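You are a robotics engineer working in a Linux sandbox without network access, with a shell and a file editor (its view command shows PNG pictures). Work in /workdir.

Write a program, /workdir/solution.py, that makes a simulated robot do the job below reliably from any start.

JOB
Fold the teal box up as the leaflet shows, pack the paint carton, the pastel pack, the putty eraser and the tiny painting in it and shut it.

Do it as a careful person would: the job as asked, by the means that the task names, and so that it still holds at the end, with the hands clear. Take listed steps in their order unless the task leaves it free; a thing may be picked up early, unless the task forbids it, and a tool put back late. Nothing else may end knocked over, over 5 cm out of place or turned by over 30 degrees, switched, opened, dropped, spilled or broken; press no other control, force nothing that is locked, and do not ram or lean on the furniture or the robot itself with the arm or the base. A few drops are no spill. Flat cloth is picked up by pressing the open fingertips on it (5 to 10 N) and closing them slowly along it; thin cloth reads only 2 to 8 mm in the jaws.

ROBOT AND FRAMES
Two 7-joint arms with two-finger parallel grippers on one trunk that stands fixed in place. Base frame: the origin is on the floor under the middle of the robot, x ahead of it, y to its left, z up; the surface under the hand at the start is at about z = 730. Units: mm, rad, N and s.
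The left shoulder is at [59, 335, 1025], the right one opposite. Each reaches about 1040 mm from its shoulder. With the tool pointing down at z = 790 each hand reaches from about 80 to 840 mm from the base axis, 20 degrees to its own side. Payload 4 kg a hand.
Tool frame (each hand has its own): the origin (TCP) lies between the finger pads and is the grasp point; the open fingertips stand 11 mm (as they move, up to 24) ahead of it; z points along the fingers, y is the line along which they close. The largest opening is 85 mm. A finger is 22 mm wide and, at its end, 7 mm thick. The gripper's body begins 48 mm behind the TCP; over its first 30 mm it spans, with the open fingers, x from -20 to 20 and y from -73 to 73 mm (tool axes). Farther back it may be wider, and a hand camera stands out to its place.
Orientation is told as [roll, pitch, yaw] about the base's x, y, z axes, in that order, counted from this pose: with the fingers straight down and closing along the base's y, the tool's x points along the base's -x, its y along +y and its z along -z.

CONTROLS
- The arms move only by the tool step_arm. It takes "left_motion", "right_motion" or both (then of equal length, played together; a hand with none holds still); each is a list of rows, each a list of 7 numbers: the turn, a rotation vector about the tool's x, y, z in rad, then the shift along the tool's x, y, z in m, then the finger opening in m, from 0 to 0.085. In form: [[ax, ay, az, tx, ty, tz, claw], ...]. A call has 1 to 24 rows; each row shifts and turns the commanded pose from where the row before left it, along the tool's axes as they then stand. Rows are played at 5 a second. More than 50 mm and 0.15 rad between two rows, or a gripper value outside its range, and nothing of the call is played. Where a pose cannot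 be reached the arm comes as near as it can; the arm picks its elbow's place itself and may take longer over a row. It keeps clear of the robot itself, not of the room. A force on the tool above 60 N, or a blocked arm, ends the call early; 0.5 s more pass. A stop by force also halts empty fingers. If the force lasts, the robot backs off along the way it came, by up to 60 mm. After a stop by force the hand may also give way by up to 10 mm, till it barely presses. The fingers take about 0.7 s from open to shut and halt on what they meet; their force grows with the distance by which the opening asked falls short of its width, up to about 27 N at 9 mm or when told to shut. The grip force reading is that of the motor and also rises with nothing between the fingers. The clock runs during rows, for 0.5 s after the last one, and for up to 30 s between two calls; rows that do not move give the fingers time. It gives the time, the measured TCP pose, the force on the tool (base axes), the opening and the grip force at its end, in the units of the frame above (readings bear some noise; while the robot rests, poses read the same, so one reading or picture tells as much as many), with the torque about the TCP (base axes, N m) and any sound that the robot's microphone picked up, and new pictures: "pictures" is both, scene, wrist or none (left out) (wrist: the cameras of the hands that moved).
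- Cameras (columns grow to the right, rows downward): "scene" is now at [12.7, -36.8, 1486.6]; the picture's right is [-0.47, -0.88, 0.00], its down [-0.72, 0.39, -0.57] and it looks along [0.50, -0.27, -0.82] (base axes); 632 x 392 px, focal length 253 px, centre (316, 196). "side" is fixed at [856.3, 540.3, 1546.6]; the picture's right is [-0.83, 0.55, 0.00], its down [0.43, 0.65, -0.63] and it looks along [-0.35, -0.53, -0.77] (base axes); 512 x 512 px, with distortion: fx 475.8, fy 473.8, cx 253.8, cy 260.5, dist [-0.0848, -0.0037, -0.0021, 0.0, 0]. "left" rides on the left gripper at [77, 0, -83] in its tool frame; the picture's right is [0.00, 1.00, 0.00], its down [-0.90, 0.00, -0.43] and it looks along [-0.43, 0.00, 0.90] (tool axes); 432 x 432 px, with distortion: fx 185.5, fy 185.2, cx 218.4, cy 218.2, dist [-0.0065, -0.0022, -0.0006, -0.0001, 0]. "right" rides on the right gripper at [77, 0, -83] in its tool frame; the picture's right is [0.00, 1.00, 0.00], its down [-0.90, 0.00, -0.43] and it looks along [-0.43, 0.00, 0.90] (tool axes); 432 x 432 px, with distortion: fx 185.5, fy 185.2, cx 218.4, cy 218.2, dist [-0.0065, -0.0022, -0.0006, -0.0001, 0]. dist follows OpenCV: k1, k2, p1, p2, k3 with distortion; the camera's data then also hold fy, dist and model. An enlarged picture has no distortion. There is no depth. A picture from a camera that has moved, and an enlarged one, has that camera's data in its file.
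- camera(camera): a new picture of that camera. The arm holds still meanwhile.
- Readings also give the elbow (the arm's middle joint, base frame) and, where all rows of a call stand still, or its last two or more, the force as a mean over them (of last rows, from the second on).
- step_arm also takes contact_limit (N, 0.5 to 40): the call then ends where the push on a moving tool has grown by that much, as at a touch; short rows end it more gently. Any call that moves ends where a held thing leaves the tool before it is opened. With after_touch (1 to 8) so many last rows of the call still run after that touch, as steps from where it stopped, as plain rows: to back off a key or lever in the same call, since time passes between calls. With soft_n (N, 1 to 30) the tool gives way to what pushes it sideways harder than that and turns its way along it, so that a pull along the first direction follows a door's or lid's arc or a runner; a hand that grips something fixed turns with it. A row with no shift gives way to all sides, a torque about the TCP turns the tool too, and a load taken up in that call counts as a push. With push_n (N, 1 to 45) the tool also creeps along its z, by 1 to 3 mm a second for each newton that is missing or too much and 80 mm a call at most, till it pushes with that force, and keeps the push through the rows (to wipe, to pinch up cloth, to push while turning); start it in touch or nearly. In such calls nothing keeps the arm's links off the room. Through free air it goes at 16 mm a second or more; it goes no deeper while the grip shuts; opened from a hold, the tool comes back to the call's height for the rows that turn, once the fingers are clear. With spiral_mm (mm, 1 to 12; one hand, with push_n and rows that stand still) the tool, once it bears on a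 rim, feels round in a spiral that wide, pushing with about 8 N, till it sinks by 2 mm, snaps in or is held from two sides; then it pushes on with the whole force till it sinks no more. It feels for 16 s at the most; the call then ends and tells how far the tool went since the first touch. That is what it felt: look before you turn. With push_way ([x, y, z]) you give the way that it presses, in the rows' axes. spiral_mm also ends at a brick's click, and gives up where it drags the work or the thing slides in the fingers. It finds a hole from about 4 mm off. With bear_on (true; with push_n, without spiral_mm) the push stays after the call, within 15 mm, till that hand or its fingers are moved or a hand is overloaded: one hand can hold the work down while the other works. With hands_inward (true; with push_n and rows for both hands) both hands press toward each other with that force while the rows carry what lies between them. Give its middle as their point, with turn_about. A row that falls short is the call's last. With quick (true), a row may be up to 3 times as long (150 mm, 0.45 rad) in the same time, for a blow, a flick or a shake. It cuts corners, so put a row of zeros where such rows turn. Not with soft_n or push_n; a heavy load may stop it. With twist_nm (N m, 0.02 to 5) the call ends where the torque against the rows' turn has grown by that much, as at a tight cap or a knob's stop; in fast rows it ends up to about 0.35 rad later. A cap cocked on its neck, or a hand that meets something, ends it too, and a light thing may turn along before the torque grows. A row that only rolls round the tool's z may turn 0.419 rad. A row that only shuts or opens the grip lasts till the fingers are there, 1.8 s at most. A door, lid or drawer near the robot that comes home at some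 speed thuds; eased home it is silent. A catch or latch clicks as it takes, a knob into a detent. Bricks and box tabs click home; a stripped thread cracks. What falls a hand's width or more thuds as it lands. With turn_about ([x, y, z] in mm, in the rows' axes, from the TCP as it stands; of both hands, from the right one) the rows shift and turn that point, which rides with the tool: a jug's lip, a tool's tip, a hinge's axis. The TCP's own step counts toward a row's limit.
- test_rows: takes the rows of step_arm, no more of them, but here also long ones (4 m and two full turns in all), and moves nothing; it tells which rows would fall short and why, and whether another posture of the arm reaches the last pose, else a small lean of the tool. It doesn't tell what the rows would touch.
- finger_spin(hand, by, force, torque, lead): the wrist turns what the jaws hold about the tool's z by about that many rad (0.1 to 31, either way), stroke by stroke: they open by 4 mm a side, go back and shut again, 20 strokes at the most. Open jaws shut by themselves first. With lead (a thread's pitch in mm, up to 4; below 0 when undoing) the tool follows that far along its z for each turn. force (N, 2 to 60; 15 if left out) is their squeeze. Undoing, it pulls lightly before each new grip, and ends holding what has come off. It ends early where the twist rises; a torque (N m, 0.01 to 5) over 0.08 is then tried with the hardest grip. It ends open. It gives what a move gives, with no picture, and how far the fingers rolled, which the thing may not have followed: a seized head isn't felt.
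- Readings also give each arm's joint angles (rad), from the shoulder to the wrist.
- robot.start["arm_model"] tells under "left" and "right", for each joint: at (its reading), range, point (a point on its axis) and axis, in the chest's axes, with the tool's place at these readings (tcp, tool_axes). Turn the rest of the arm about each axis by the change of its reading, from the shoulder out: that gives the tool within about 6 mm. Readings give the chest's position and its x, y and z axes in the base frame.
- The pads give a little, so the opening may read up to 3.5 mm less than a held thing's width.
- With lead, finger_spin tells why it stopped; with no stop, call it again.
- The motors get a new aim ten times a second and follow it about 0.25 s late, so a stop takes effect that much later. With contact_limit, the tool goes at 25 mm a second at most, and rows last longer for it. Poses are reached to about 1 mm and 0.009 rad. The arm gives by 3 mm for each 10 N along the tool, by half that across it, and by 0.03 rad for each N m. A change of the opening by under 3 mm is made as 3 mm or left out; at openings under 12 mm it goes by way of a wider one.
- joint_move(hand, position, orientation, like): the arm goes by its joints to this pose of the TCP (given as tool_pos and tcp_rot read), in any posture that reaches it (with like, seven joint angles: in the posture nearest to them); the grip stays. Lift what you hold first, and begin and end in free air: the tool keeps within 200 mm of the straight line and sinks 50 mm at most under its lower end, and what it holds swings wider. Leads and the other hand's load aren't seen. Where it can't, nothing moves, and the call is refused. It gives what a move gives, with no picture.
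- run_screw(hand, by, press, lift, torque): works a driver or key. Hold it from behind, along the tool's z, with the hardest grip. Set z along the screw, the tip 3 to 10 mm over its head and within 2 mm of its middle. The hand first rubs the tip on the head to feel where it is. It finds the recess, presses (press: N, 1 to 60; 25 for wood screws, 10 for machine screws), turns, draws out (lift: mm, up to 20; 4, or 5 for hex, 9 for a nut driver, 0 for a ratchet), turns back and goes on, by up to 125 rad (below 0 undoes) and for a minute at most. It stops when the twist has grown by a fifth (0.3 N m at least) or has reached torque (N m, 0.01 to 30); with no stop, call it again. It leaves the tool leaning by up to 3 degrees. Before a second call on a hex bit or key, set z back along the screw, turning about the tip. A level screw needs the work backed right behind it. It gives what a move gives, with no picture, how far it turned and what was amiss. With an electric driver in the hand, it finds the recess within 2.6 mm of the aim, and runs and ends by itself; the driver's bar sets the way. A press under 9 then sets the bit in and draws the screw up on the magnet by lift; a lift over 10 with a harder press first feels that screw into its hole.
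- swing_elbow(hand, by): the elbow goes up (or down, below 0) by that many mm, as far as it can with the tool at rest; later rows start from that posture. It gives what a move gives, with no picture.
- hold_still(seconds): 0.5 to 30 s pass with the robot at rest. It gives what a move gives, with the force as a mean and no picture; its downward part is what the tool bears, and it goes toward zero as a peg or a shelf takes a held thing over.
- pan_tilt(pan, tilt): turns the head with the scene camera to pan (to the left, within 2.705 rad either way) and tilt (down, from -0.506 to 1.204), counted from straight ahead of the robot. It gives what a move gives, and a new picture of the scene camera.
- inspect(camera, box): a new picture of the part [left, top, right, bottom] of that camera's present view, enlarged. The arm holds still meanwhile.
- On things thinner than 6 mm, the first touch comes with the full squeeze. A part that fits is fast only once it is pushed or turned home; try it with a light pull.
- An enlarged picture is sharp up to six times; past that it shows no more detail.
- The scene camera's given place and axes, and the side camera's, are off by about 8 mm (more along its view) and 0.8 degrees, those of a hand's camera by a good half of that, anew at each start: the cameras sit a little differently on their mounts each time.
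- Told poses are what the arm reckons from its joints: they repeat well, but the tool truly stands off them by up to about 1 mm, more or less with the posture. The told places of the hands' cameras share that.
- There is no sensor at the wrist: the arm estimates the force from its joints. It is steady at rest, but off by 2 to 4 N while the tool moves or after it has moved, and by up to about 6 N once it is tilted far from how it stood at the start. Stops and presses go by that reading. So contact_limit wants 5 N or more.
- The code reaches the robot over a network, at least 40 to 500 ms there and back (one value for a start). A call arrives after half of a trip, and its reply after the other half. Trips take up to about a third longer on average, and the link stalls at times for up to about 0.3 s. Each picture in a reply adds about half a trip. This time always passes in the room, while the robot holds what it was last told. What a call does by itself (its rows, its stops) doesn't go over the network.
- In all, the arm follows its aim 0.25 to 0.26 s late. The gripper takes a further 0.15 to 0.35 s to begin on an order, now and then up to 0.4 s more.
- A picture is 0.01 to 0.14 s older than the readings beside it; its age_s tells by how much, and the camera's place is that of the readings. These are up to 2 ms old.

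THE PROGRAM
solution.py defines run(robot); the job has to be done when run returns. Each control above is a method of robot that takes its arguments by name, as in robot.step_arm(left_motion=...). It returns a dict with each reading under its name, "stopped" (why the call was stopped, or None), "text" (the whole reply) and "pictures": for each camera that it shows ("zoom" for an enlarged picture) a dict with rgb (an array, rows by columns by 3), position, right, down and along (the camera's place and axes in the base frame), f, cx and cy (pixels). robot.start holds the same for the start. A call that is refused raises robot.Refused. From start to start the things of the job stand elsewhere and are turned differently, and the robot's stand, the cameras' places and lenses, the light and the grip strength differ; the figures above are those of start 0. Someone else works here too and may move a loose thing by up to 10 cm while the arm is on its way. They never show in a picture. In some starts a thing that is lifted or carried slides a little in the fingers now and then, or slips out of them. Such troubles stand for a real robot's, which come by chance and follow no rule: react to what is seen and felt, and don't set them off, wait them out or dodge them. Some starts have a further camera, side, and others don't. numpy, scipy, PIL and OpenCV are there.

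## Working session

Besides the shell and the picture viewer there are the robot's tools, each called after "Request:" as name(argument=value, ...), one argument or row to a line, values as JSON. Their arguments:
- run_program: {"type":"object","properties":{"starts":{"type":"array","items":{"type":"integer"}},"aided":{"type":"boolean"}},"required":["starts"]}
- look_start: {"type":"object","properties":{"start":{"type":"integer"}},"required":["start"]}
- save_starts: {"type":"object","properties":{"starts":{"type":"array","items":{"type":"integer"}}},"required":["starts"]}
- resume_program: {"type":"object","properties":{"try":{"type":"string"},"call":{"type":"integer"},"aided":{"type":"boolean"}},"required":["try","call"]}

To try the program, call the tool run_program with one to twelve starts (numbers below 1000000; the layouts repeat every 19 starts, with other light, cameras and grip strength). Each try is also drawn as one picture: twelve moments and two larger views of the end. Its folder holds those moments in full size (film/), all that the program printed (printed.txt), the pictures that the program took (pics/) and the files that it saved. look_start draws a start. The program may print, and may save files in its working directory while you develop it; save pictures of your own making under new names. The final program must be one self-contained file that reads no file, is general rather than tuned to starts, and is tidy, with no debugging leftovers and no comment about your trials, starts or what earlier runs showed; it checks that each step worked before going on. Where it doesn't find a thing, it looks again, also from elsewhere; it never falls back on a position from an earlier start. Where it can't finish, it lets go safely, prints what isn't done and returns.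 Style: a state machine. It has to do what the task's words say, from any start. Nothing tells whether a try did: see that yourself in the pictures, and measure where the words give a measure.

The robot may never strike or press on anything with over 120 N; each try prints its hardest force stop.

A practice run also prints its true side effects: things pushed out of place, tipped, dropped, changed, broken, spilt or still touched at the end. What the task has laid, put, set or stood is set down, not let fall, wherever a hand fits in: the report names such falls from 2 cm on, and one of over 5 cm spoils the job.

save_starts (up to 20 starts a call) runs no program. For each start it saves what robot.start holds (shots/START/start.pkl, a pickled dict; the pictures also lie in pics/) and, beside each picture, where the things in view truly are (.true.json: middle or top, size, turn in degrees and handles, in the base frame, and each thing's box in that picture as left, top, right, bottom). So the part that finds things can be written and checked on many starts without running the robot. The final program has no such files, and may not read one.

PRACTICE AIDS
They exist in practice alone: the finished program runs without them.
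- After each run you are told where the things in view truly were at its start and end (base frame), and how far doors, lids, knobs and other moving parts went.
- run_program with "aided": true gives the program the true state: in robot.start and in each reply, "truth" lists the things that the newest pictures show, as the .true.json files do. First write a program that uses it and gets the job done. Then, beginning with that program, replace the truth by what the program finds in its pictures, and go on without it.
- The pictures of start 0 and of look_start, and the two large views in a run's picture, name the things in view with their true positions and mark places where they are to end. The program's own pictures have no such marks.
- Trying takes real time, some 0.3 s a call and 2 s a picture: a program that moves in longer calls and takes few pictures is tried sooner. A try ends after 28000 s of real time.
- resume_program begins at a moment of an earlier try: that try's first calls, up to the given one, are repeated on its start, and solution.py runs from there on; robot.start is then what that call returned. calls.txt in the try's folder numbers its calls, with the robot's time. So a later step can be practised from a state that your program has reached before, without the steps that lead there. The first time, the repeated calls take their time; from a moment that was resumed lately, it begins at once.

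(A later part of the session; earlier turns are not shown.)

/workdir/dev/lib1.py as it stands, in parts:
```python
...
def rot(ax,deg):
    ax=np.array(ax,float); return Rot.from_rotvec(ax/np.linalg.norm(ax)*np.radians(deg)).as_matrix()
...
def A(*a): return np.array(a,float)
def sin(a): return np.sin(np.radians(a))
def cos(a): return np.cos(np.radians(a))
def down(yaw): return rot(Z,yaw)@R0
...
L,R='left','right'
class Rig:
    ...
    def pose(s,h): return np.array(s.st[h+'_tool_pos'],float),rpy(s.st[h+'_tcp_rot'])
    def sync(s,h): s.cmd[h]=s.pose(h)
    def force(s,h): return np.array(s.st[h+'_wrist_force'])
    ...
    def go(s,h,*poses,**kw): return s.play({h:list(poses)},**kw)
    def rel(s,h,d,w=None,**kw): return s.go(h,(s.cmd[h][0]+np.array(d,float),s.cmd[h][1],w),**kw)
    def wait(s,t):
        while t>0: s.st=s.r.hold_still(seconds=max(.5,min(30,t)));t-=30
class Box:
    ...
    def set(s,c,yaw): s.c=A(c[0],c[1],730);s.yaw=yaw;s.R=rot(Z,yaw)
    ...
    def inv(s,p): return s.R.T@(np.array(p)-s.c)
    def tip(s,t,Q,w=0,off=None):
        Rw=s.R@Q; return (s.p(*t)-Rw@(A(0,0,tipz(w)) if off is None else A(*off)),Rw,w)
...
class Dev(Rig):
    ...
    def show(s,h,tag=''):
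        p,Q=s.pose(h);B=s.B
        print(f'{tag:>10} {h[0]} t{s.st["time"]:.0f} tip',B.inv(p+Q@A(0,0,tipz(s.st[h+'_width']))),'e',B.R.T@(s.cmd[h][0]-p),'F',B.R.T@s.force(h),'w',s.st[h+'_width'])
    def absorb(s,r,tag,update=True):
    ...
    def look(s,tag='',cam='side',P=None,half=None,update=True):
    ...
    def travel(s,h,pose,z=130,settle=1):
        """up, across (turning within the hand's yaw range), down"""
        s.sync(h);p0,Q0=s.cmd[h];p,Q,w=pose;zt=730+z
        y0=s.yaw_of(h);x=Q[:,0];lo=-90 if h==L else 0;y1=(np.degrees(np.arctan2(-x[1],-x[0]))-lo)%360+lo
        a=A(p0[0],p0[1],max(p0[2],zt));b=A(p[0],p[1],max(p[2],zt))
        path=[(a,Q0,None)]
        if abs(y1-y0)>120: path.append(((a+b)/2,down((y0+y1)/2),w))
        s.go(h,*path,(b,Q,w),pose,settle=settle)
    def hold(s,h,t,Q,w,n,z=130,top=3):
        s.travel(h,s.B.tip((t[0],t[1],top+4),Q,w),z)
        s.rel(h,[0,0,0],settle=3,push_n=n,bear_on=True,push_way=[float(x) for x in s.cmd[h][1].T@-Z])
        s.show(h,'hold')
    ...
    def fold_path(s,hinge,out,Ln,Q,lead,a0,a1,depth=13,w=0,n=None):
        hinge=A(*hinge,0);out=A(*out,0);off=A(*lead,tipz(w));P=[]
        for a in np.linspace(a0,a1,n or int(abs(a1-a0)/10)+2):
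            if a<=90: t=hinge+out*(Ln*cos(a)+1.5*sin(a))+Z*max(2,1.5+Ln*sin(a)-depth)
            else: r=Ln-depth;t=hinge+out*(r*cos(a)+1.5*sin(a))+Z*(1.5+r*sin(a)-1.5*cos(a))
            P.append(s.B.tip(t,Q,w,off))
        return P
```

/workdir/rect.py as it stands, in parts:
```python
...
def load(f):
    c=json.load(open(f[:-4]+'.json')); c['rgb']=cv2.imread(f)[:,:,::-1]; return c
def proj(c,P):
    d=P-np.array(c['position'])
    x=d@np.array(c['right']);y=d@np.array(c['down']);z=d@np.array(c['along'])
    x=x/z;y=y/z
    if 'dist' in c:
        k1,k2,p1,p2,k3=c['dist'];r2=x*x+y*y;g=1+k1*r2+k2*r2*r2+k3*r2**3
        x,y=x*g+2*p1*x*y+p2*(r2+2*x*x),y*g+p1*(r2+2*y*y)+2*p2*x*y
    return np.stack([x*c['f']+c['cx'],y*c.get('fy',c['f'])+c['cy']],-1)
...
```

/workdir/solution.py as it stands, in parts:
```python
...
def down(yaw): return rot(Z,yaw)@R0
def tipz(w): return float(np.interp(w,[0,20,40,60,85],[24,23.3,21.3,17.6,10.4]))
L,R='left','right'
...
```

View /workdir/pics/top.png

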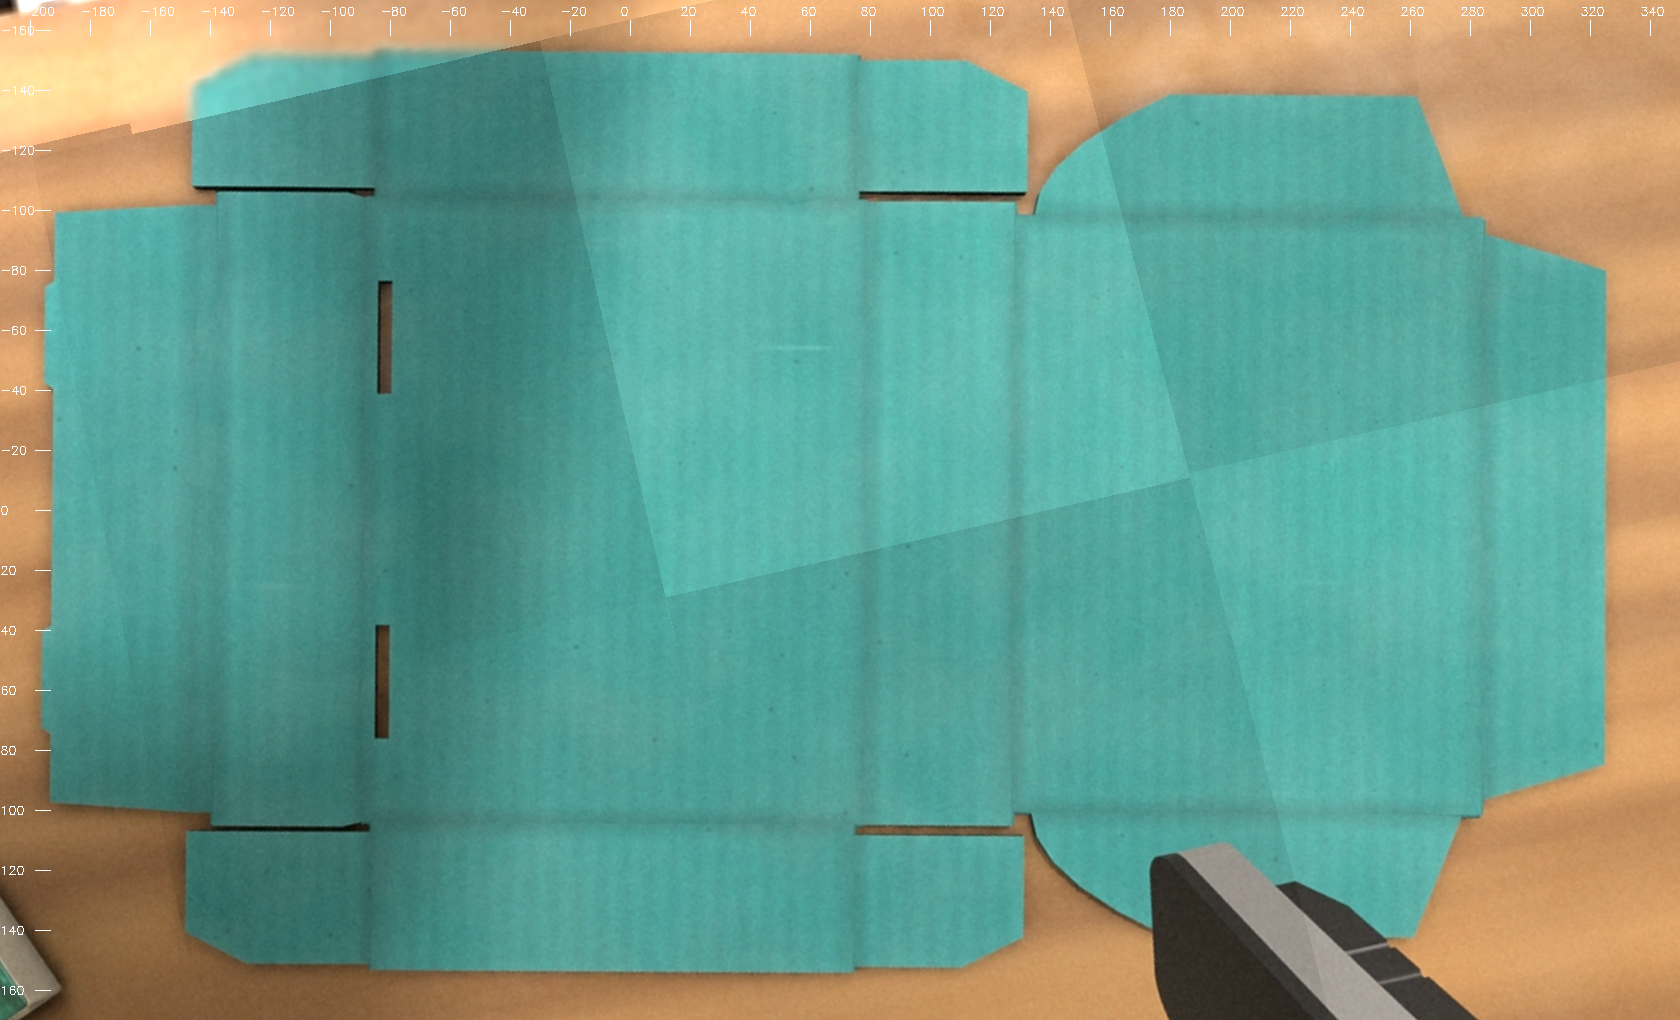

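View /workdir/start0/pics/000_side.png

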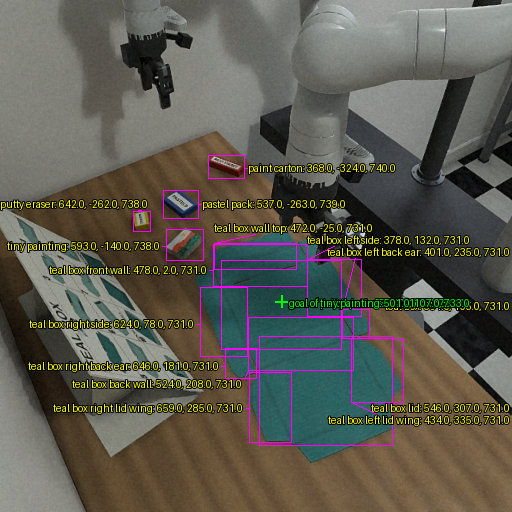

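```bash
cd /workdir && cat > dev/e6.py <<'EOF'
def run(robot):
    g=Dev(robot);B=g.B;g.absorb(robot.start,'start')
    g.travel(L,B.tip((-170,20,100),down(0)))
    g.hold(R,(45,0),down(180),85,40)
    g.look()
    h=L;Q=down(0);off=(-11,0,24)
    a=(L,(-101.5,0),(-1,0),48.3,down(0),(-11,0))
    def trial(N,tops):
        g.sync(h)
        g.go(h,B.tip((-160,0,g.z),Q,0,off),B.tip((-160,0,5),Q,0,off),settle=1)
        g.rel(h,[0,0,-9],contact_limit=5)
        z0=B.inv(g.pose(h)[0])[2]-24;d=B.R@-X;f0=g.force(h)
        g.go(h,B.tip((-147,0,z0),Q,0,off),step=5,settle=1)
        for i in range(8):
            f=(g.force(h)-f0)@d
            if f>N: break
            g.rel(h,-d*np.clip((N+1-f)*.5,1.5,4),settle=1)
        g.show(h,'pushed')
        p0=g.cmd[h][0];e=(g.pose(h)[0]-p0)@d;r=48.3-e;a0=0
        for top in tops:
            g.go(h,*[(p0+d*r*(cos(a)-1)+Z*r*sin(a),g.cmd[h][1],0) for a in np.linspace(a0,top,4)[1:]],settle=1);a0=top
            g.show(h,'lifted');g.look(f'N{N} t{top}')
        g.z=15;g.rel(h,d*25,settle=1);g.look('rest')
    g.z=100
    trial(14,[15,25,35,45])
    for top,ts in((90,(0,5,10,20,40,80)),(135,(0,10,20,40))):
      g.go(L,*g.fold_path(*a[1:],15,top),settle=1);g.look('over');g.show(L)
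      for t in ts:
        g.wait(t)
        g.go(L,*g.fold_path(*a[1:],top,top*.4),settle=1);g.look('rest %d'%t)
        g.go(L,*g.fold_path(*a[1:],top*.4,top),settle=1)
      g.look('over')
      g.go(L,*g.fold_path(*a[1:],top,15),settle=1)
    g.show(L)
EOF
cat dev/lib1.py dev/e6.py > solution.py
```

```text
(no output)
```

Request:
run_program(
  starts=[0],
  aided=true,
)

```text
start 0: the program ran to its end; ended at 335 s after 72 calls; force stops 0; side effects: set box is still touched; picture: runs/015_start0/film.png
truly, at the start (base frame, mm): teal box middle [501.0, 105.0, 731.0], turned -13.0 degrees; paint carton middle [368.0, -324.0, 740.0], turned 117.0 degrees; teal box inside top [501.0, 107.0, 733.0], turned -13.0 degrees; pastel pack middle [537.0, -263.0, 739.0], turned 101.0 degrees; putty eraser middle [642.0, -262.0, 738.0], turned -108.0 degrees; tiny painting middle [593.0, -140.0, 738.0], turned -158.0 degrees; teal box back wall middle [524.0, 208.0, 731.0], turned to -0.0 degrees (shut 90.0, open 0.0); teal box right back ear middle [646.0, 181.0, 731.0], turned to 0.0 degrees (shut 90.0, open 0.0); teal box left back ear middle [401.0, 235.0, 731.0], turned to 0.0 degrees (shut 90.0, open 0.0); teal box lid middle [546.0, 307.0, 731.0], turned to 0.0 degrees (shut 90.0, open 0.0); teal box right side middle [624.0, 78.0, 731.0], turned to 0.0 degrees (shut 90.0, open 0.0); teal box left side middle [378.0, 132.0, 731.0], turned to 0.0 degrees (shut 90.0, open 0.0); teal box front wall middle [478.0, 2.0, 731.0], turned to -0.0 degrees (shut 90.0, open 0.0); teal box right lid wing middle [659.0, 285.0, 731.0], turned to 0.0 degrees (shut 90.0, open 0.0); teal box left lid wing middle [434.0, 335.0, 731.0], turned to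 0.0 degrees (shut 90.0, open 0.0); teal box wall top middle [472.0, -25.0, 731.0], turned to -0.0 degrees (shut 90.0, open 0.0)
truly, at the end (base frame, mm): teal box middle [510.0, 110.0, 731.0], turned -12.0 degrees; paint carton middle [368.0, -324.0, 740.0], turned 117.0 degrees; teal box inside top [511.0, 111.0, 733.0], turned -12.0 degrees; pastel pack middle [537.0, -263.0, 739.0], turned 101.0 degrees; putty eraser middle [642.0, -262.0, 738.0], turned -108.0 degrees; tiny painting middle [593.0, -140.0, 738.0], turned -158.0 degrees; teal box left side middle [407.0, 132.0, 755.0], turned to 79.6 degrees (shut 90.0, open 0.0); teal box right side middle [633.0, 82.0, 732.0], turned to 0.2 degrees (shut 90.0, open 0.0); teal box front wall middle [487.0, 6.0, 732.0], turned to 0.0 degrees (shut 90.0, open 0.0); teal box back wall middle [533.0, 213.0, 731.0], turned to 0.1 degrees (shut 90.0, open 0.0); teal box left back ear middle [430.0, 235.0, 755.0], turned to -0.1 degrees (shut 90.0, open 0.0); teal box left front ear middle [384.0, 27.0, 755.0], turned to -0.0 degrees (shut 90.0, open 0.0); teal box right back ear middle [655.0, 185.0, 732.0], turned to 0.2 degrees (shut 90.0, open 0.0); teal box right front ear middle [610.0, -23.0, 732.0], turned to 0.0 degrees (shut 90.0, open 0.0); teal box wall top middle [482.0, -21.0, 732.0], turned to -0.0 degrees (shut 90.0, open 0.0); teal box inner wall middle [476.0, -47.0, 732.0], turned to -0.0 degrees (shut 90.0, open 0.0)
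truly, parts that move: teal box back wall turns from 90 (shut) to 0 (open) degrees: -0 at the start, -0 to 0.1 on the way, 0.1 at the end; teal box right back ear turns from 90 (shut) to 0 (open) degrees: 0 at the start, 0 to 0.2 on the way, 0.2 at the end; teal box left back ear turns from 90 (shut) to 0 (open) degrees: 0 at the start, -0.1 to 0.1 on the way, -0.1 at the end; teal box lid turns from 90 (shut) to 0 (open) degrees: 0 at the start, 0 to 0 on the way, 0 at the end; teal box right side turns from 90 (shut) to 0 (open) degrees: 0 at the start, 0 to 0.2 on the way, 0.2 at the end; teal box left side turns from 90 (shut) to 0 (open) degrees: 0 at the start, 0 to 133.8 on the way, 79.6 at the end; teal box front wall turns from 90 (shut) to 0 (open) degrees: -0 at the start, -0 to 0.1 on the way, 0 at the end; teal box right lid wing turns from 90 (shut) to 0 (open) degrees: 0 at the start, 0 to 0 on the way, 0 at the end
     start t0 box [501.  105.2] -12.6 tilt 0 
      hold r t11 tip [46.2  1.7  2.5] e [0. 0. 0.] F [-7.4 -7.6 30.7] w 86.1
           t11 box [501.8 105.8] -12.5 tilt 0 
    pushed l t22 tip [-157.     1.8   -0.2] e [ 9.  -1.7  0.1] F [-15.4   1.1   6.2] w 0.0
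    lifted l t23 tip [-155.     1.8    7.5] e [ 8.3 -1.7  2.6] F [-13.1   1.3  -0.2] w 0.0
   N14 t15 t23 box [507.  106.8] -12.6 tilt 0 LS=9
    lifted l t25 tip [-158.4   -0.3   13.2] e [ 9.2 -2.   3.3] F [-12.8   1.8  -0.7] w 0.0
   N14 t25 t25 box [507.  106.8] -12.6 tilt 0 LS=16
    lifted l t27 tip [-155.6   -0.5   20. ] e [ 9.8 -1.8  2.4] F [-14.3   2.5   1.5] w 0.0
   N14 t35 t27 box [507.8 106.8] -12.5 tilt 0 LS=25
    lifted l t29 tip [-151.8   -0.2   27.7] e [ 9.6 -1.9 -0. ] F [-15.9   3.1   6. ] w 0.0
   N14 t45 t29 box [508.  106.8] -12.6 tilt 0 LS=35
      rest t31 box [508.  106.8] -12.6 tilt 0 LS=13
      over t34 box [508.2 106.8] -12.5 tilt 0 LS=88
           l t34 tip [-116.     0.6   37.1] e [ 1.9 -0.4 -0.3] F [-4.1 -0.4  1.5] w 0.0
    rest 0 t36 box [508.2 106.8] -12.5 tilt 0 LS=44
    rest 5 t47 box [508.2 106.8] -12.5 tilt 0 LS=50
   rest 10 t63 box [508.4 107. ] -12.4 tilt 0 LS=51
   rest 20 t89 box [508.8 107.2] -12.5 tilt 0 LS=51
   rest 40 t135 box [509.  107.8] -12.6 tilt 0 LS=51
   rest 80 t223 box [509.8 108.8] -12.5 tilt 0 LS=51
      over t226 box [509.8 108.8] -12.5 tilt 0 LS=89
      over t232 box [509.8 108.8] -12.5 tilt 0 LS=132
           l t232 tip [-89.6   0.6  28.4] e [ 1.1 -0.6 -0.9] F [-3.5  1.   3.8] w 0.0
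    rest 0 t236 box [509.8 108.8] -12.5 tilt 0 LS=70
   rest 10 t253 box [510. 109.] -12.6 tilt 0 LS=79
   rest 20 t280 box [510. 109.] -12.6 tilt 0 LS=80
   rest 40 t328 box [510.2 109.4] -12.3 tilt 0 LS=80
      over t331 box [510.2 109.4] -12.3 tilt 0 LS=134
           l t335 tip [-159.5    0.3    2. ] e [-0.  -0.3  0. ] F [ 1.5 -0.4  1.2] w 0.0
```

```bash
cd /workdir
cat info2.py; python3 - <<'EOF'
import glob,json
for s in range(19):
    th={}
    for f in glob.glob(f'/workdir/shots/{s}/pics/*.true.json'):
        for t in json.load(open(f))['things']: th[t['name']]=t
    print(s,[ (n[:6],[int(x) for x in t['centre']],int(t['yaw'])) for n,t in th.items() if 'size' in t and 'centre' in t], 'side' if glob.glob(f'/workdir/shots/{s}/pics/*side.png') else '')
EOF
```

```text
import json,glob,pickle,numpy as np,collections,cv2
np.set_printoptions(precision=1,suppress=True)
D=collections.defaultdict(list)
for s in range(19):
    th={}
    for f in glob.glob(f'shots/{s}/pics/*.true.json'):
        for t in json.load(open(f))['things']: th[t['name']]=t
    b=th['teal box'];c=np.array(b['centre']);a=np.radians(b['yaw'])
    if 'teal box lid' in th:
        d=np.array(th['teal box lid']['centre'])-c; a=np.arctan2(d[1],d[0])-np.pi/2
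    R=np.array([[np.cos(a),np.sin(a),0],[-np.sin(a),np.cos(a),0],[0,0,1]])
    for n,t in th.items():
        if 'pivot' in t: D[n].append(np.r_[R@(t['centre']-c),R@(t['pivot']-c),R@t['axis'],R@(t['handles'][0]-c) if 'handles' in t else [0,0,0],t['shut_open']])
    print(s,[n[9:] for n in th if 'pivot' in th[n]])
for n in D: print(n,len(D[n]),np.mean(D[n],0))
ims=[cv2.imread(f'shots/{s}/pics/000_scene.png') for s in range(19)]
ims.append(ims[0]*0)
cv2.imwrite('pics/all.png',np.vstack([np.hstack([im[40:350,:480] for im in ims[i*4:i*4+4]]) for i in range(5)]))
0 [('teal b', [501, 105, 731], -13), ('paint ', [368, -324, 740], 117), ('pastel', [537, -263, 739], 101), ('putty ', [642, -262, 738], -108), ('tiny p', [593, -140, 738], -158)] side
1 [('teal b', [501, 121, 731], 147), ('paint ', [511, -327, 740], 153), ('pastel', [509, -236, 739], -37), ('putty ', [564, -136, 738], 138), ('tiny p', [748, -310, 738], -99)] side
2 [('teal b', [421, -7, 731], 25), ('paint ', [366, -389, 740], 125), ('pastel', [494, -445, 739], 76), ('putty ', [522, -294, 738], -139), ('tiny p', [671, -291, 738], -116), ('box le', [723, 19, 863], -84)] side
3 [('teal b', [451, 8, 731], 24), ('paint ', [358, -314, 740], 36), ('pastel', [459, -351, 739], -179), ('putty ', [597, -218, 738], 115), ('tiny p', [627, -385, 738], -68)] side
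4 [('teal b', [599, 22, 731], 12), ('paint ', [458, -424, 740], -99), ('pastel', [465, -272, 739], 24), ('putty ', [353, -44, 738], -130), ('tiny p', [599, -314, 738], 41)] side
5 [('teal b', [590, -10, 731], -4), ('paint ', [646, -318, 740], 36), ('pastel', [550, -450, 739], 19), ('putty ', [789, -275, 738], 154), ('tiny p', [781, -464, 738], -92)] side
6 [('teal b', [396, 131, 731], -35), ('paint ', [427, -140, 740], -109), ('pastel', [340, -249, 739], 49), ('putty ', [524, -224, 738], 142), ('tiny p', [444, -316, 738], -167), ('box le', [714, -2, 863], -99)] side
7 [('teal b', [431, -79, 731], -1), ('paint ', [381, -496, 740], 119), ('pastel', [453, -373, 739], -114), ('putty ', [637, -299, 738], 6), ('tiny p', [626, -490, 738], -119)] side
8 [('teal b', [472, -52, 731], -9), ('paint ', [472, -381, 740], -160), ('pastel', [706, -351, 739], 19), ('putty ', [568, -301, 738], 84), ('tiny p', [685, -261, 738], 23)] side
9 [('teal b', [457, 26, 731], 13), ('paint ', [376, -256, 740], -92), ('pastel', [467, -280, 739], 160), ('putty ', [623, -182, 738], -119), ('tiny p', [544, -397, 738], -23), ('box le', [779, -35, 863], -89)] side
10 [('teal b', [485, -21, 731], 4), ('paint ', [447, -363, 740], 146), ('pastel', [601, -255, 739], 96), ('putty ', [328, -189, 738], -65), ('tiny p', [424, -265, 738], 17)] side
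11 [('teal b', [397, 15, 731], -2), ('paint ', [353, -354, 740], -177), ('pastel', [300, -237, 739], 62), ('putty ', [406, -223, 738], -170), ('tiny p', [624, -404, 738], 60)] side
12 [('teal b', [488, 55, 731], 36), ('paint ', [444, -352, 740], 66), ('pastel', [637, -286, 739], -89), ('putty ', [371, -162, 738], 95), ('tiny p', [467, -244, 738], -116)] side
13 [('teal b', [458, -63, 731], -29), ('paint ', [364, -449, 740], 101), ('pastel', [460, -322, 739], 39), ('putty ', [719, -386, 738], -30), ('tiny p', [569, -321, 738], 41)] side
14 [('teal b', [454, 86, 731], -21), ('paint ', [468, -303, 740], -108), ('pastel', [509, -165, 739], 20), ('putty ', [665, -168, 738], 1), ('tiny p', [615, -251, 738], -157)] side
15 [('teal b', [435, 47, 731], 9), ('paint ', [352, -212, 740], 90), ('pastel', [474, -259, 739], 171), ('putty ', [600, -325, 738], 82), ('tiny p', [644, -217, 738], 165)] side
16 [('teal b', [504, 48, 731], -15), ('paint ', [467, -209, 740], 176), ('pastel', [721, -344, 739], 77), ('putty ', [501, -344, 738], 78), ('tiny p', [408, -281, 738], 149), ('box le', [830, 62, 863], -87)] side
17 [('teal b', [572, 69, 731], 16), ('paint ', [435, -315, 740], -103), ('pastel', [645, -364, 739], -84), ('putty ', [569, -225, 738], 46), ('tiny p', [663, -177, 738], -21)] side
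18 [('teal b', [467, -17, 731], -8), ('paint ', [482, -296, 740], 117), ('pastel', [591, -361, 739], -8), ('putty ', [701, -410, 738], 116), ('tiny p', [700, -262, 738], 34)] side
```

```bash
cd /workdir && python3 - <<'EOF'
import sys; sys.path.insert(0,'.')
from rect import *
tiles=[]
for s in range(19):
    c=load(f'shots/{s}/pics/000_side.png')
    S=4.
    x,y=np.meshgrid(np.arange(1100,100,-S),np.arange(900,-700,-S),indexing='ij')
    P=np.stack([x,y,x*0+730],-1);q=proj(c,P).astype(np.float32)
    im=cv2.remap(c['rgb'],q[...,0],q[...,1],cv2.INTER_LINEAR)[:,:,::-1].copy()
    im=cv2.convertScaleAbs(im,alpha=1.3)
    for xx in (200,400,600,800): cv2.line(im,(0,int((1100-xx)/S)),(10,int((1100-xx)/S)),(0,0,255),2)
    cv2.line(im,(int(900/S),240),(int(900/S),250),(0,0,255),2)
    cv2.putText(im,str(s),(3,20),0,.7,(0,255,255),2);tiles.append(im)
tiles.append(tiles[0]*0)
cv2.imwrite('pics/all.png',np.vstack([np.hstack(tiles[i*4:i*4+4]) for i in range(5)]))
EOF
```

```text
(no output)
```

View /workdir/pics/all.png

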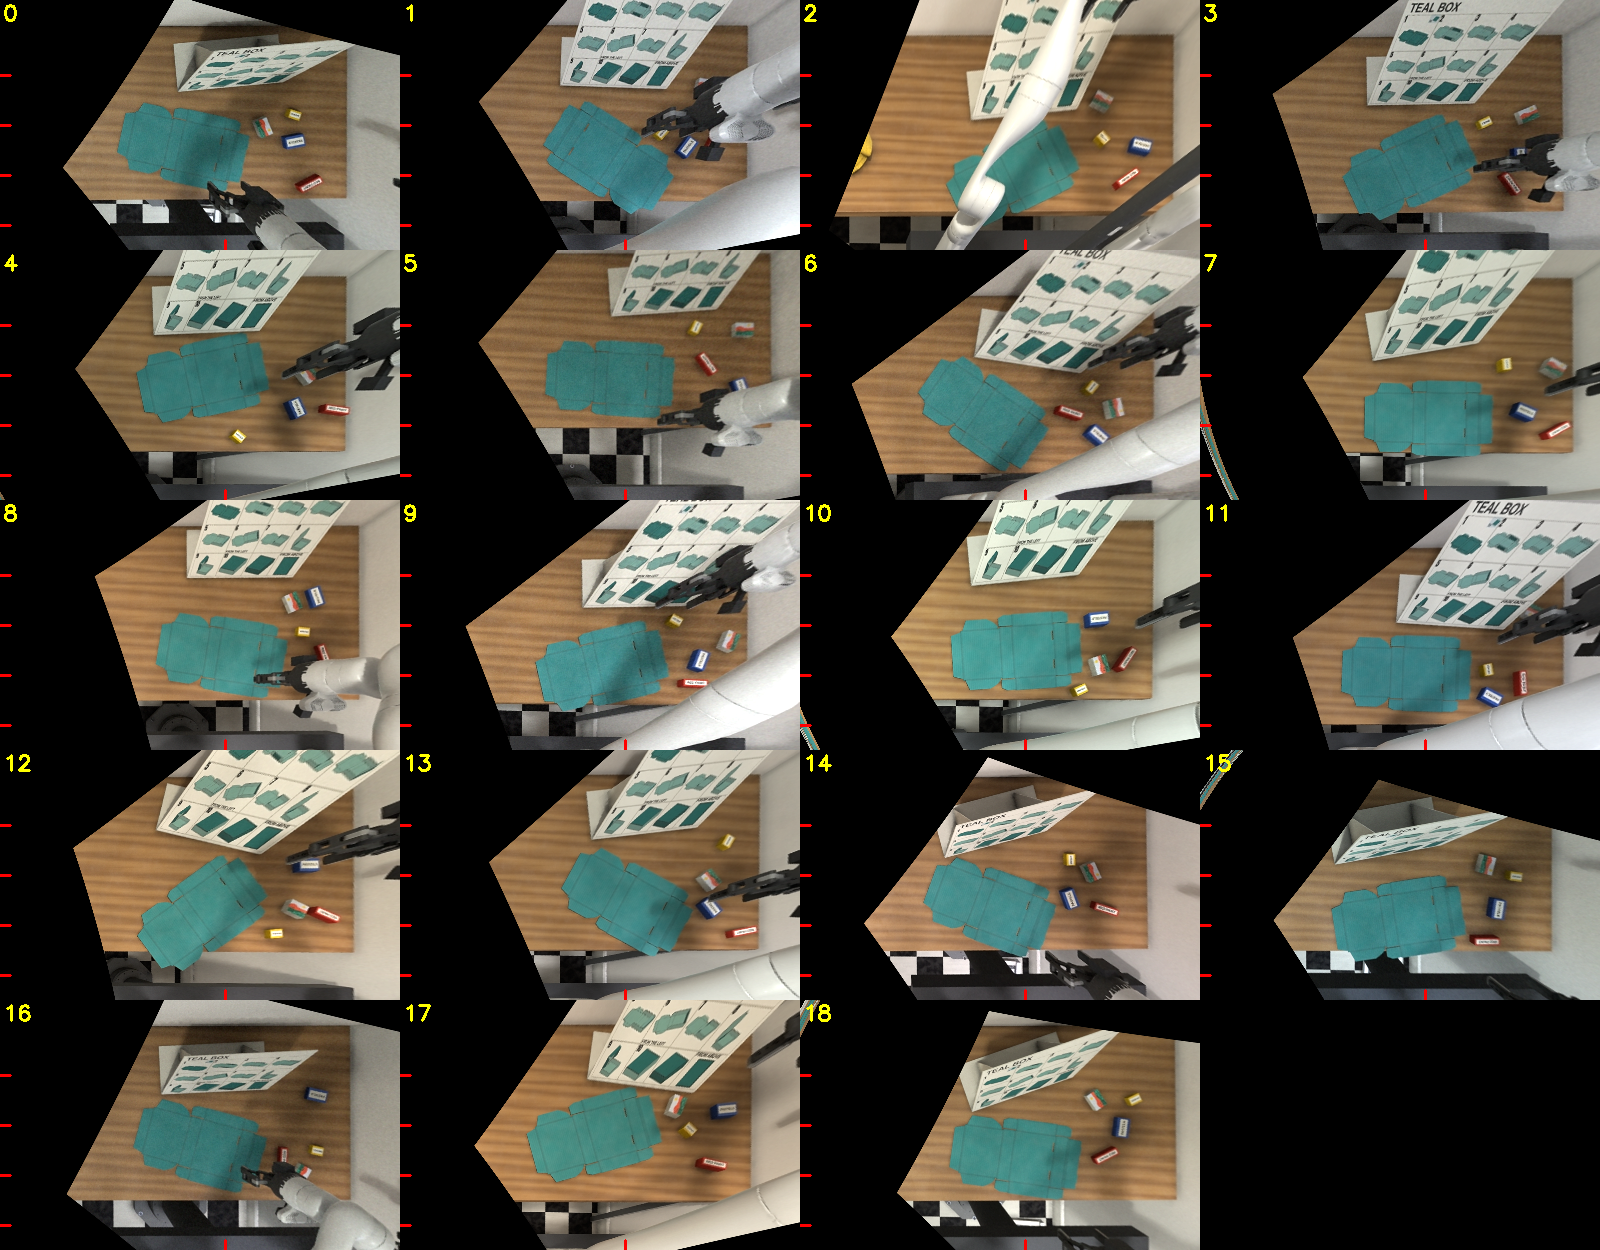

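```bash
cd /workdir
python3 - <<'EOF'
s=open('/workdir/dev/lib1.py').read()
i=s.index('    def hold(s,h,t,Q')
s=s[:i]+'''    def hold(s,h,t,Q,w,n,z=130,top=3,bias=(0,0)):
        s.travel(h,s.B.tip((t[0],t[1],top+3),Q,w),z);f0=s.force(h)
        way=[float(x) for x in s.cmd[h][1].T@-Z]
        s.rel(h,[0,0,0],settle=7,push_n=n,bear_on=True,push_way=way)
        s.show(h,'hold')
        if bias is not None:
            f=s.force(h)-f0+s.B.R@A(*bias,0);f[2]=0
            s.rel(h,f*.5,settle=2,push_n=n,bear_on=True,push_way=way);s.show(h,'biased')
    def release(s,h,up=30):
        f=max(0,s.force(h)[2]);s.sync(h)
        s.rel(h,[0,0,.5*f+2],step=5);s.rel(h,[0,0,up],settle=1);s.sync(h)
    def drag(s,h,c,yaw,at=(0,0),Q=None,n=12):
        B=s.B;Q=down(90) if Q is None else Q
        s.hold(h,at,Q,85,n,bias=None)
        p,Rw=s.cmd[h];t=B.inv(p);Rb=B.R.T@Rw;N=Box(c,yaw)
        s.go(h,(N.p(*t),N.R@Rb,None),step=12,turn=.05,settle=2,push_n=n);s.show(h,'dragged')
        s.release(h);B.set(c,yaw)
    def lift(s,h,hinge,out,Ln,Q,top=55,N=13,z=130):
        B=s.B;hinge=A(*hinge,0);out=A(*out,0);lead=(TIP@Q.T@out).min()
        at=lambda r,zz:B.tip(hinge+out*(r-lead)+Z*zz,Q)
        s.travel(h,at(Ln+6,5),z)
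        s.rel(h,[0,0,-9],contact_limit=5)
        z0=B.inv(s.pose(h)[0]+s.pose(h)[1]@A(0,0,24))[2];d=B.R@out;f0=s.force(h)
        s.go(h,at(Ln-4,z0),step=5,settle=1)
        for i in range(8):
            f=(s.force(h)-f0)@d
            if f>N: break
            s.rel(h,-d*np.clip((N+1-f)*.5,1.5,4),settle=1)
        s.show(h,'pushed')
        p0=s.cmd[h][0];e=(s.pose(h)[0]-p0)@d;r=Ln-e
        s.go(h,*[(p0+d*r*(cos(a)-1)+Z*r*sin(a),s.cmd[h][1],0) for a in np.linspace(0,top,13)[1:]],step=5,settle=1);s.show(h,'lifted')
        s.go(h,at(Ln+6,Ln*sin(top)),at(Ln+6,3),step=10,settle=1)
    def fold_path(s,hinge,out,Ln,Q,a0,a1,depth=14):
        hinge=A(*hinge,0);out=A(*out,0);P=[];V=(FINGER-A(0,0,24))@Q.T;vo=V@out;vz=V[:,2]
        for a in np.linspace(a0,a1,int(abs(a1-a0)/8)+2):
            z=max(3,1.5+Ln*sin(a)-depth if a<=90 else 1.5+(Ln-depth)*sin(a)-1.5*cos(a))
            ez=1.5+Ln*sin(a)-1.5*cos(a);m=vz+z<=ez+.5
            o=((z+vz[m]-1.5)*cos(a)/sin(a)+1.5/sin(a)-vo[m]).max()
            P.append(s.B.tip(hinge+out*o+Z*z,Q))
        return P
    def fold(s,h,hinge,out,Ln,Q,top,dwell=12,z=130):
        s.lift(h,hinge,out,Ln,Q,z=z);s.look('lifted',update=False)
        s.go(h,*s.fold_path(hinge,out,Ln,Q,10,top),step=8,settle=1);s.wait(dwell);s.show(h,'over');s.look('over',update=False)
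        s.go(h,*s.fold_path(hinge,out,Ln,Q,top,.645*(top-10)-15),step=10);s.rel(h,[0,0,40]);s.look('rest')
    def ear(s,h,su,sv,Q,top=150,r=36,zt=14,dwell=12):
        H=A(101.5*su,78.2*sv,zt);V=FINGER[FINGER[:,2]>24-(48-zt)]@Q.T
        def at(a,gap=0):
            e=A(-su*sin(a),sv*cos(a),0);n=A(su*cos(a),sv*sin(a),0)
            k=np.exp(-(V@n-(V@n).min())/1.5);c=(k*(V@e)).sum()/k.sum()
            return s.B.tip(H+e*(r-c)+n*(1.5+gap-(V@n).min()),Q)
        s.travel(h,at(0,14),z=100)
        s.go(h,*[at(a) for a in np.linspace(0,top,16)],settle=1);s.wait(dwell);s.show(h,'ear');s.look('over',update=False)
        s.go(h,*[at(a) for a in np.linspace(top,70,8)]);s.rel(h,[0,0,60]);s.look('rest')
FINGER=np.array([(x,y*(7 if z>17 else 12),z) for x in(-11,11) for y in(-1,1) for z in np.arange(-16,24.1,.5)])
TIP=FINGER[FINGER[:,2]>23.9]
'''
open('/workdir/dev/lib2.py','w').write(s)
EOF
cat > dev/e7.py <<'EOF'
def run(robot):
    g=Dev(robot);B=g.B;g.absorb(robot.start,'start')
    g.drag(L,(470,80),0);g.travel(L,B.tip((-170,20,100),down(0)));g.look('dragged')
    g.hold(R,(45,0),down(180),85,40,bias=(-6,0));g.look()
    g.fold(L,(-101.5,0),(-1,0),48.3,down(0),150)
    g.release(R);g.travel(R,B.tip((170,-20,100),down(90)))
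    g.hold(L,(-45,0),down(0),85,40,bias=(6,0));g.look()
    g.fold(R,(101.5,0),(1,0),48.3,down(90),150)
    g.release(L)
    g.hold(L,(0,45),rot(X,-35)@down(90),85,35);g.look()
    g.ear(R,1,-1,down(90));g.ear(R,-1,-1,down(90))
EOF
cat dev/lib2.py dev/e7.py > solution.py
```

```text
(no output)
```

Request:
run_program(
  starts=[0],
  aided=true,
)

```text
start 0: the program ran to its end; ended at 174 s after 68 calls; force stops 0; side effects: set box is still touched; picture: runs/016_start0/film.png
truly, at the start (base frame, mm): teal box middle [501.0, 105.0, 731.0], turned -13.0 degrees; paint carton middle [368.0, -324.0, 740.0], turned 117.0 degrees; teal box inside top [501.0, 107.0, 733.0], turned -13.0 degrees; pastel pack middle [537.0, -263.0, 739.0], turned 101.0 degrees; putty eraser middle [642.0, -262.0, 738.0], turned -108.0 degrees; tiny painting middle [593.0, -140.0, 738.0], turned -158.0 degrees; teal box back wall middle [524.0, 208.0, 731.0], turned to -0.0 degrees (shut 90.0, open 0.0); teal box right back ear middle [646.0, 181.0, 731.0], turned to 0.0 degrees (shut 90.0, open 0.0); teal box left back ear middle [401.0, 235.0, 731.0], turned to 0.0 degrees (shut 90.0, open 0.0); teal box lid middle [546.0, 307.0, 731.0], turned to 0.0 degrees (shut 90.0, open 0.0); teal box right side middle [624.0, 78.0, 731.0], turned to 0.0 degrees (shut 90.0, open 0.0); teal box left side middle [378.0, 132.0, 731.0], turned to 0.0 degrees (shut 90.0, open 0.0); teal box front wall middle [478.0, 2.0, 731.0], turned to -0.0 degrees (shut 90.0, open 0.0); teal box right lid wing middle [659.0, 285.0, 731.0], turned to 0.0 degrees (shut 90.0, open 0.0); teal box left lid wing middle [434.0, 335.0, 731.0], turned to 0.0 degrees (shut 90.0, open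 0.0); teal box wall top middle [472.0, -25.0, 731.0], turned to -0.0 degrees (shut 90.0, open 0.0)
truly, at the end (base frame, mm): teal box middle [477.0, 90.0, 731.0], turned -12.0 degrees; paint carton middle [368.0, -324.0, 740.0], turned 117.0 degrees; teal box inside top [478.0, 92.0, 733.0], turned -12.0 degrees; pastel pack middle [537.0, -263.0, 739.0], turned 101.0 degrees; putty eraser middle [642.0, -262.0, 738.0], turned -108.0 degrees; tiny painting middle [593.0, -140.0, 738.0], turned -158.0 degrees; teal box back wall middle [500.0, 193.0, 731.0], turned to 0.2 degrees (shut 90.0, open 0.0); teal box left front ear middle [386.0, 27.0, 759.0], turned to 85.0 degrees (shut 90.0, open 0.0); teal box left side middle [375.0, 112.0, 755.0], turned to 82.1 degrees (shut 90.0, open 0.0); teal box right side middle [582.0, 67.0, 755.0], turned to 77.5 degrees (shut 90.0, open 0.0); teal box right back ear middle [604.0, 170.0, 755.0], turned to -1.0 degrees (shut 90.0, open 0.0); teal box left back ear middle [393.0, 215.0, 755.0], turned to -8.8 degrees (shut 90.0, open 0.0); teal box front wall middle [455.0, -14.0, 732.0], turned to 0.1 degrees (shut 90.0, open 0.0); teal box wall top middle [449.0, -40.0, 732.0], turned to -0.0 degrees (shut 90.0, open 0.0); teal box inner wall middle [444.0, -67.0, 732.0], turned to -0.0 degrees (shut 90.0, open 0.0); teal box right front ear middle [537.0, -6.0, 761.0], turned to 84.1 degrees (shut 90.0, open 0.0)
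truly, parts that move: teal box back wall turns from 90 (shut) to 0 (open) degrees: -0 at the start, -0 to 0.2 on the way, 0.2 at the end; teal box right back ear turns from 90 (shut) to 0 (open) degrees: 0 at the start, -6.5 to 0.1 on the way, -1 at the end; teal box left back ear turns from 90 (shut) to 0 (open) degrees: 0 at the start, -21.2 to 0.2 on the way, -8.8 at the end; teal box lid turns from 90 (shut) to 0 (open) degrees: 0 at the start, -0.2 to 0 on the way, -0.2 at the end; teal box right side turns from 90 (shut) to 0 (open) degrees: 0 at the start, 0 to 137.6 on the way, 77.5 at the end; teal box left side turns from 90 (shut) to 0 (open) degrees: 0 at the start, 0 to 143.7 on the way, 82.1 at the end; teal box front wall turns from 90 (shut) to 0 (open) degrees: -0 at the start, -0 to 0.2 on the way, 0.1 at the end; teal box right lid wing turns from 90 (shut) to 0 (open) degrees: 0 at the start, 0 to 0 on the way, 0 at the end
     start t0 box [501.  105.2] -12.6 tilt 0 
      hold l t6 tip [ 0.1 -0.1  3. ] e [0. 0. 0.] F [-3.  -0.  12.5] w 85.5
   dragged l t8 tip [-21.1 -30.5   2.4] e [0. 0. 0.] F [ 2.6  2.2 10.4] w 86.5
   dragged t15 box [481.6  90.8] -11.6 tilt 0 
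      hold r t25 tip [46.4  1.6  2.1] e [0. 0. 0.] F [-8.5 -8.6 40.1] w 86.1
    biased r t26 tip [46.6  0.1  2.3] e [0. 0. 0.] F [ 3.2 -1.5 37.7] w 86.1
           t26 box [482.4  90.8] -11.6 tilt 0 
    pushed l t34 tip [-160.6    0.4    0.2] e [ 6.5 -0.5 -0.2] F [-11.5  -0.4   5.6] w 0.0
    lifted l t37 tip [-144.7    0.5   36. ] e [ 8.3 -0.6 -1.8] F [-15.9   0.8  12.5] w 0.0
    lifted t39 box [482.4  90.8] -11.6 tilt 0 LS=21
      over l t57 tip [-85.5  -0.1  22.7] e [ 1.9 -0.  -2.8] F [-6.2  1.5  8.7] w 0.0
      over t57 box [482.4  90.8] -11.6 tilt 0 LB=-21 LS=144 LF=-21
      rest t62 box [482.4  91.2] -11.6 tilt 0 LB=-9 LS=86 LF=-9
      hold l t75 tip [-45.9  -1.2   2.2] e [0. 0. 0.] F [-7.8  3.5 39.6] w 86.1
    biased l t76 tip [-45.9  -1.2   2.2] e [0. 0. 0.] F [-7.   2.  41.3] w 86.1
           t76 box [477.  90.] -12.0 tilt 0 LB=-9 LS=85 LF=-9
    pushed r t86 tip [153.7  -0.5   1.7] e [-9.5  0.6 -2. ] F [13.8  4.8 -0.3] w 0.0
    lifted r t89 tip [135.8  -0.6  37.1] e [-8.2  0.7 -5.7] F [ 9.  -1.   5.7] w 0.0
    lifted t92 box [477.  90.] -12.0 tilt 0 LB=-9 RS=23 LS=85 LF=-9
      over r t110 tip [82.8  0.2 24.2] e [-3.1 -0.1 -4.3] F [ 4.1 -0.5  5.8] w 0.0
      over t110 box [477.  90.] -12.0 tilt 0 RB=-6 LB=-9 RS=138 LS=85 LF=-9 RF=-6
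      rest t114 box [477.   89.8] -12.2 tilt 0 RB=-1 LB=-9 RS=82 LS=85 LF=-9 RF=-1
      hold l t124 tip [ 0.2 45.1  8.5] e [0. 0. 0.] F [-5.7  1.1 34.8] w 85.5
    biased l t126 tip [ 0.1 45.1  8.5] e [0. 0. 0.] F [-0.8 -0.9 35.6] w 85.5
           t126 box [477.  90.] -12.0 tilt 0 LB=-9 RS=82 LS=85 LF=-9 RF=-1
       ear r t145 tip [ 70.3 -59.   14.5] e [-0.1  0.2 -0.5] F [-1.5  0.6  0.1] w 0.0
      over t145 box [477.  90.] -12.0 tilt 0 LB=-9 RS=78 LS=85 LF=-9? RF=141
      rest t149 box [477.  90.] -12.0 tilt 0 LB=-9 RS=78 LS=85 LF=-9? RF=84
       ear r t169 tip [-69.9 -57.9  15.4] e [-0.4 -1.  -1.4] F [1.7 1.6 0.7] w 0.0
      over t169 box [477.  90.] -12.0 tilt 0 LB=-9 RS=78 LS=82 LF=143 RF=84
      rest t174 box [477.2  89.8] -12.3 tilt 0 LB=-9 RS=78 LS=82 LF=85 RF=84
```

```bash
cd /workdir && tail -5 runs/016_start0/calls.txt | cut -c1-150 && python3 - <<'EOF'
s=open('/workdir/dev/lib2.py').read()
s=s.replace("def tipz(w): return float(np.interp(w,[0,20,40,60,85],[24,23.3,21.3,17.6,10.4]))","def tipz(w): return 24-57.15*(.9957-np.sqrt(1-(w/114.3-.0924)**2))")
s=s.replace("FINGER=np.array(","""    def jaws(s,Po,Pi,u=0,yaw=180):
        d=Pi-Po;w=float(np.linalg.norm(d));tau=np.degrees(np.arctan2(d[1],d[0]));m=(Po+Pi)/2
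        return s.B.tip((u,m[0],m[1]),rot(X,tau)@down(yaw),w)
FINGER=np.array(""",1)
open('/workdir/dev/lib2.py','w').write(s)
EOF
cat > dev/e8.py <<'EOF'
def chain(F,T,r):
    dr=lambda a:A(-cos(a),sin(a))
    return A(-81.6,1.5)+48.1*dr(F)+6.8*dr(F+T/2)+r*dr(F+T)+1.5*dr(F+T-90)
def run(robot):
    g=Dev(robot);B=g.B;g.look('start')
    a=((0,-81.6),(0,-1),102.4,down(90))
    g.lift(R,*a,top=35,z=100);g.look('lifted',update=False)
    P=g.fold_path(*a,8,98,depth=22)
    g.go(R,*P[:6],step=8,settle=1);g.look('mid',update=False)
    g.go(R,*P[6:],step=8,settle=1);g.wait(8);g.show(R);g.look('over',update=False)
    g.go(R,*g.fold_path(*a,98,40,depth=22),step=12);g.look('rest')
    r=30;Po=A(-83.1,49.6-r);d=chain(90,70,r)-Po
    P=[g.jaws(chain(F,T,r)-d,chain(F,T,r)) for F,T in[(45,0),(55,0),(65,5),(75,10),(85,20),(90,35),(90,50),(90,70)]]
    p,Q,w=P[0]
    g.go(R,(p-Q[:,2]*50,Q,w),P[0],settle=2);g.look('pre',update=False)
    g.go(R,*P[1:],step=5,settle=1);g.show(R);g.look('70',update=False)
    for Ts in([80,90,100],[110,120,130],[140,150,160],[170,180]):
        g.go(R,*[g.jaws(Po,chain(90,T,r)) for T in Ts],step=3,turn=.04,settle=2);g.show(R);g.look(str(Ts[-1]),update=False,P=(0,-70,30),half=45)
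    g.rel(R,[0,0,0],w=0,settle=4);g.show(R);g.look('pinch',P=(0,-70,30),half=45)
    g.rel(R,[0,0,0],w=40,settle=2);g.rel(R,[0,0,70]);g.look('free',P=(0,-70,30),half=45)
EOF
cat dev/lib2.py dev/e8.py > solution.py
```

```text
64 169.0 s hold_still
65 169.2 s camera
66 171.8 s step_arm
67 173.7 s step_arm
68 174.0 s camera
```

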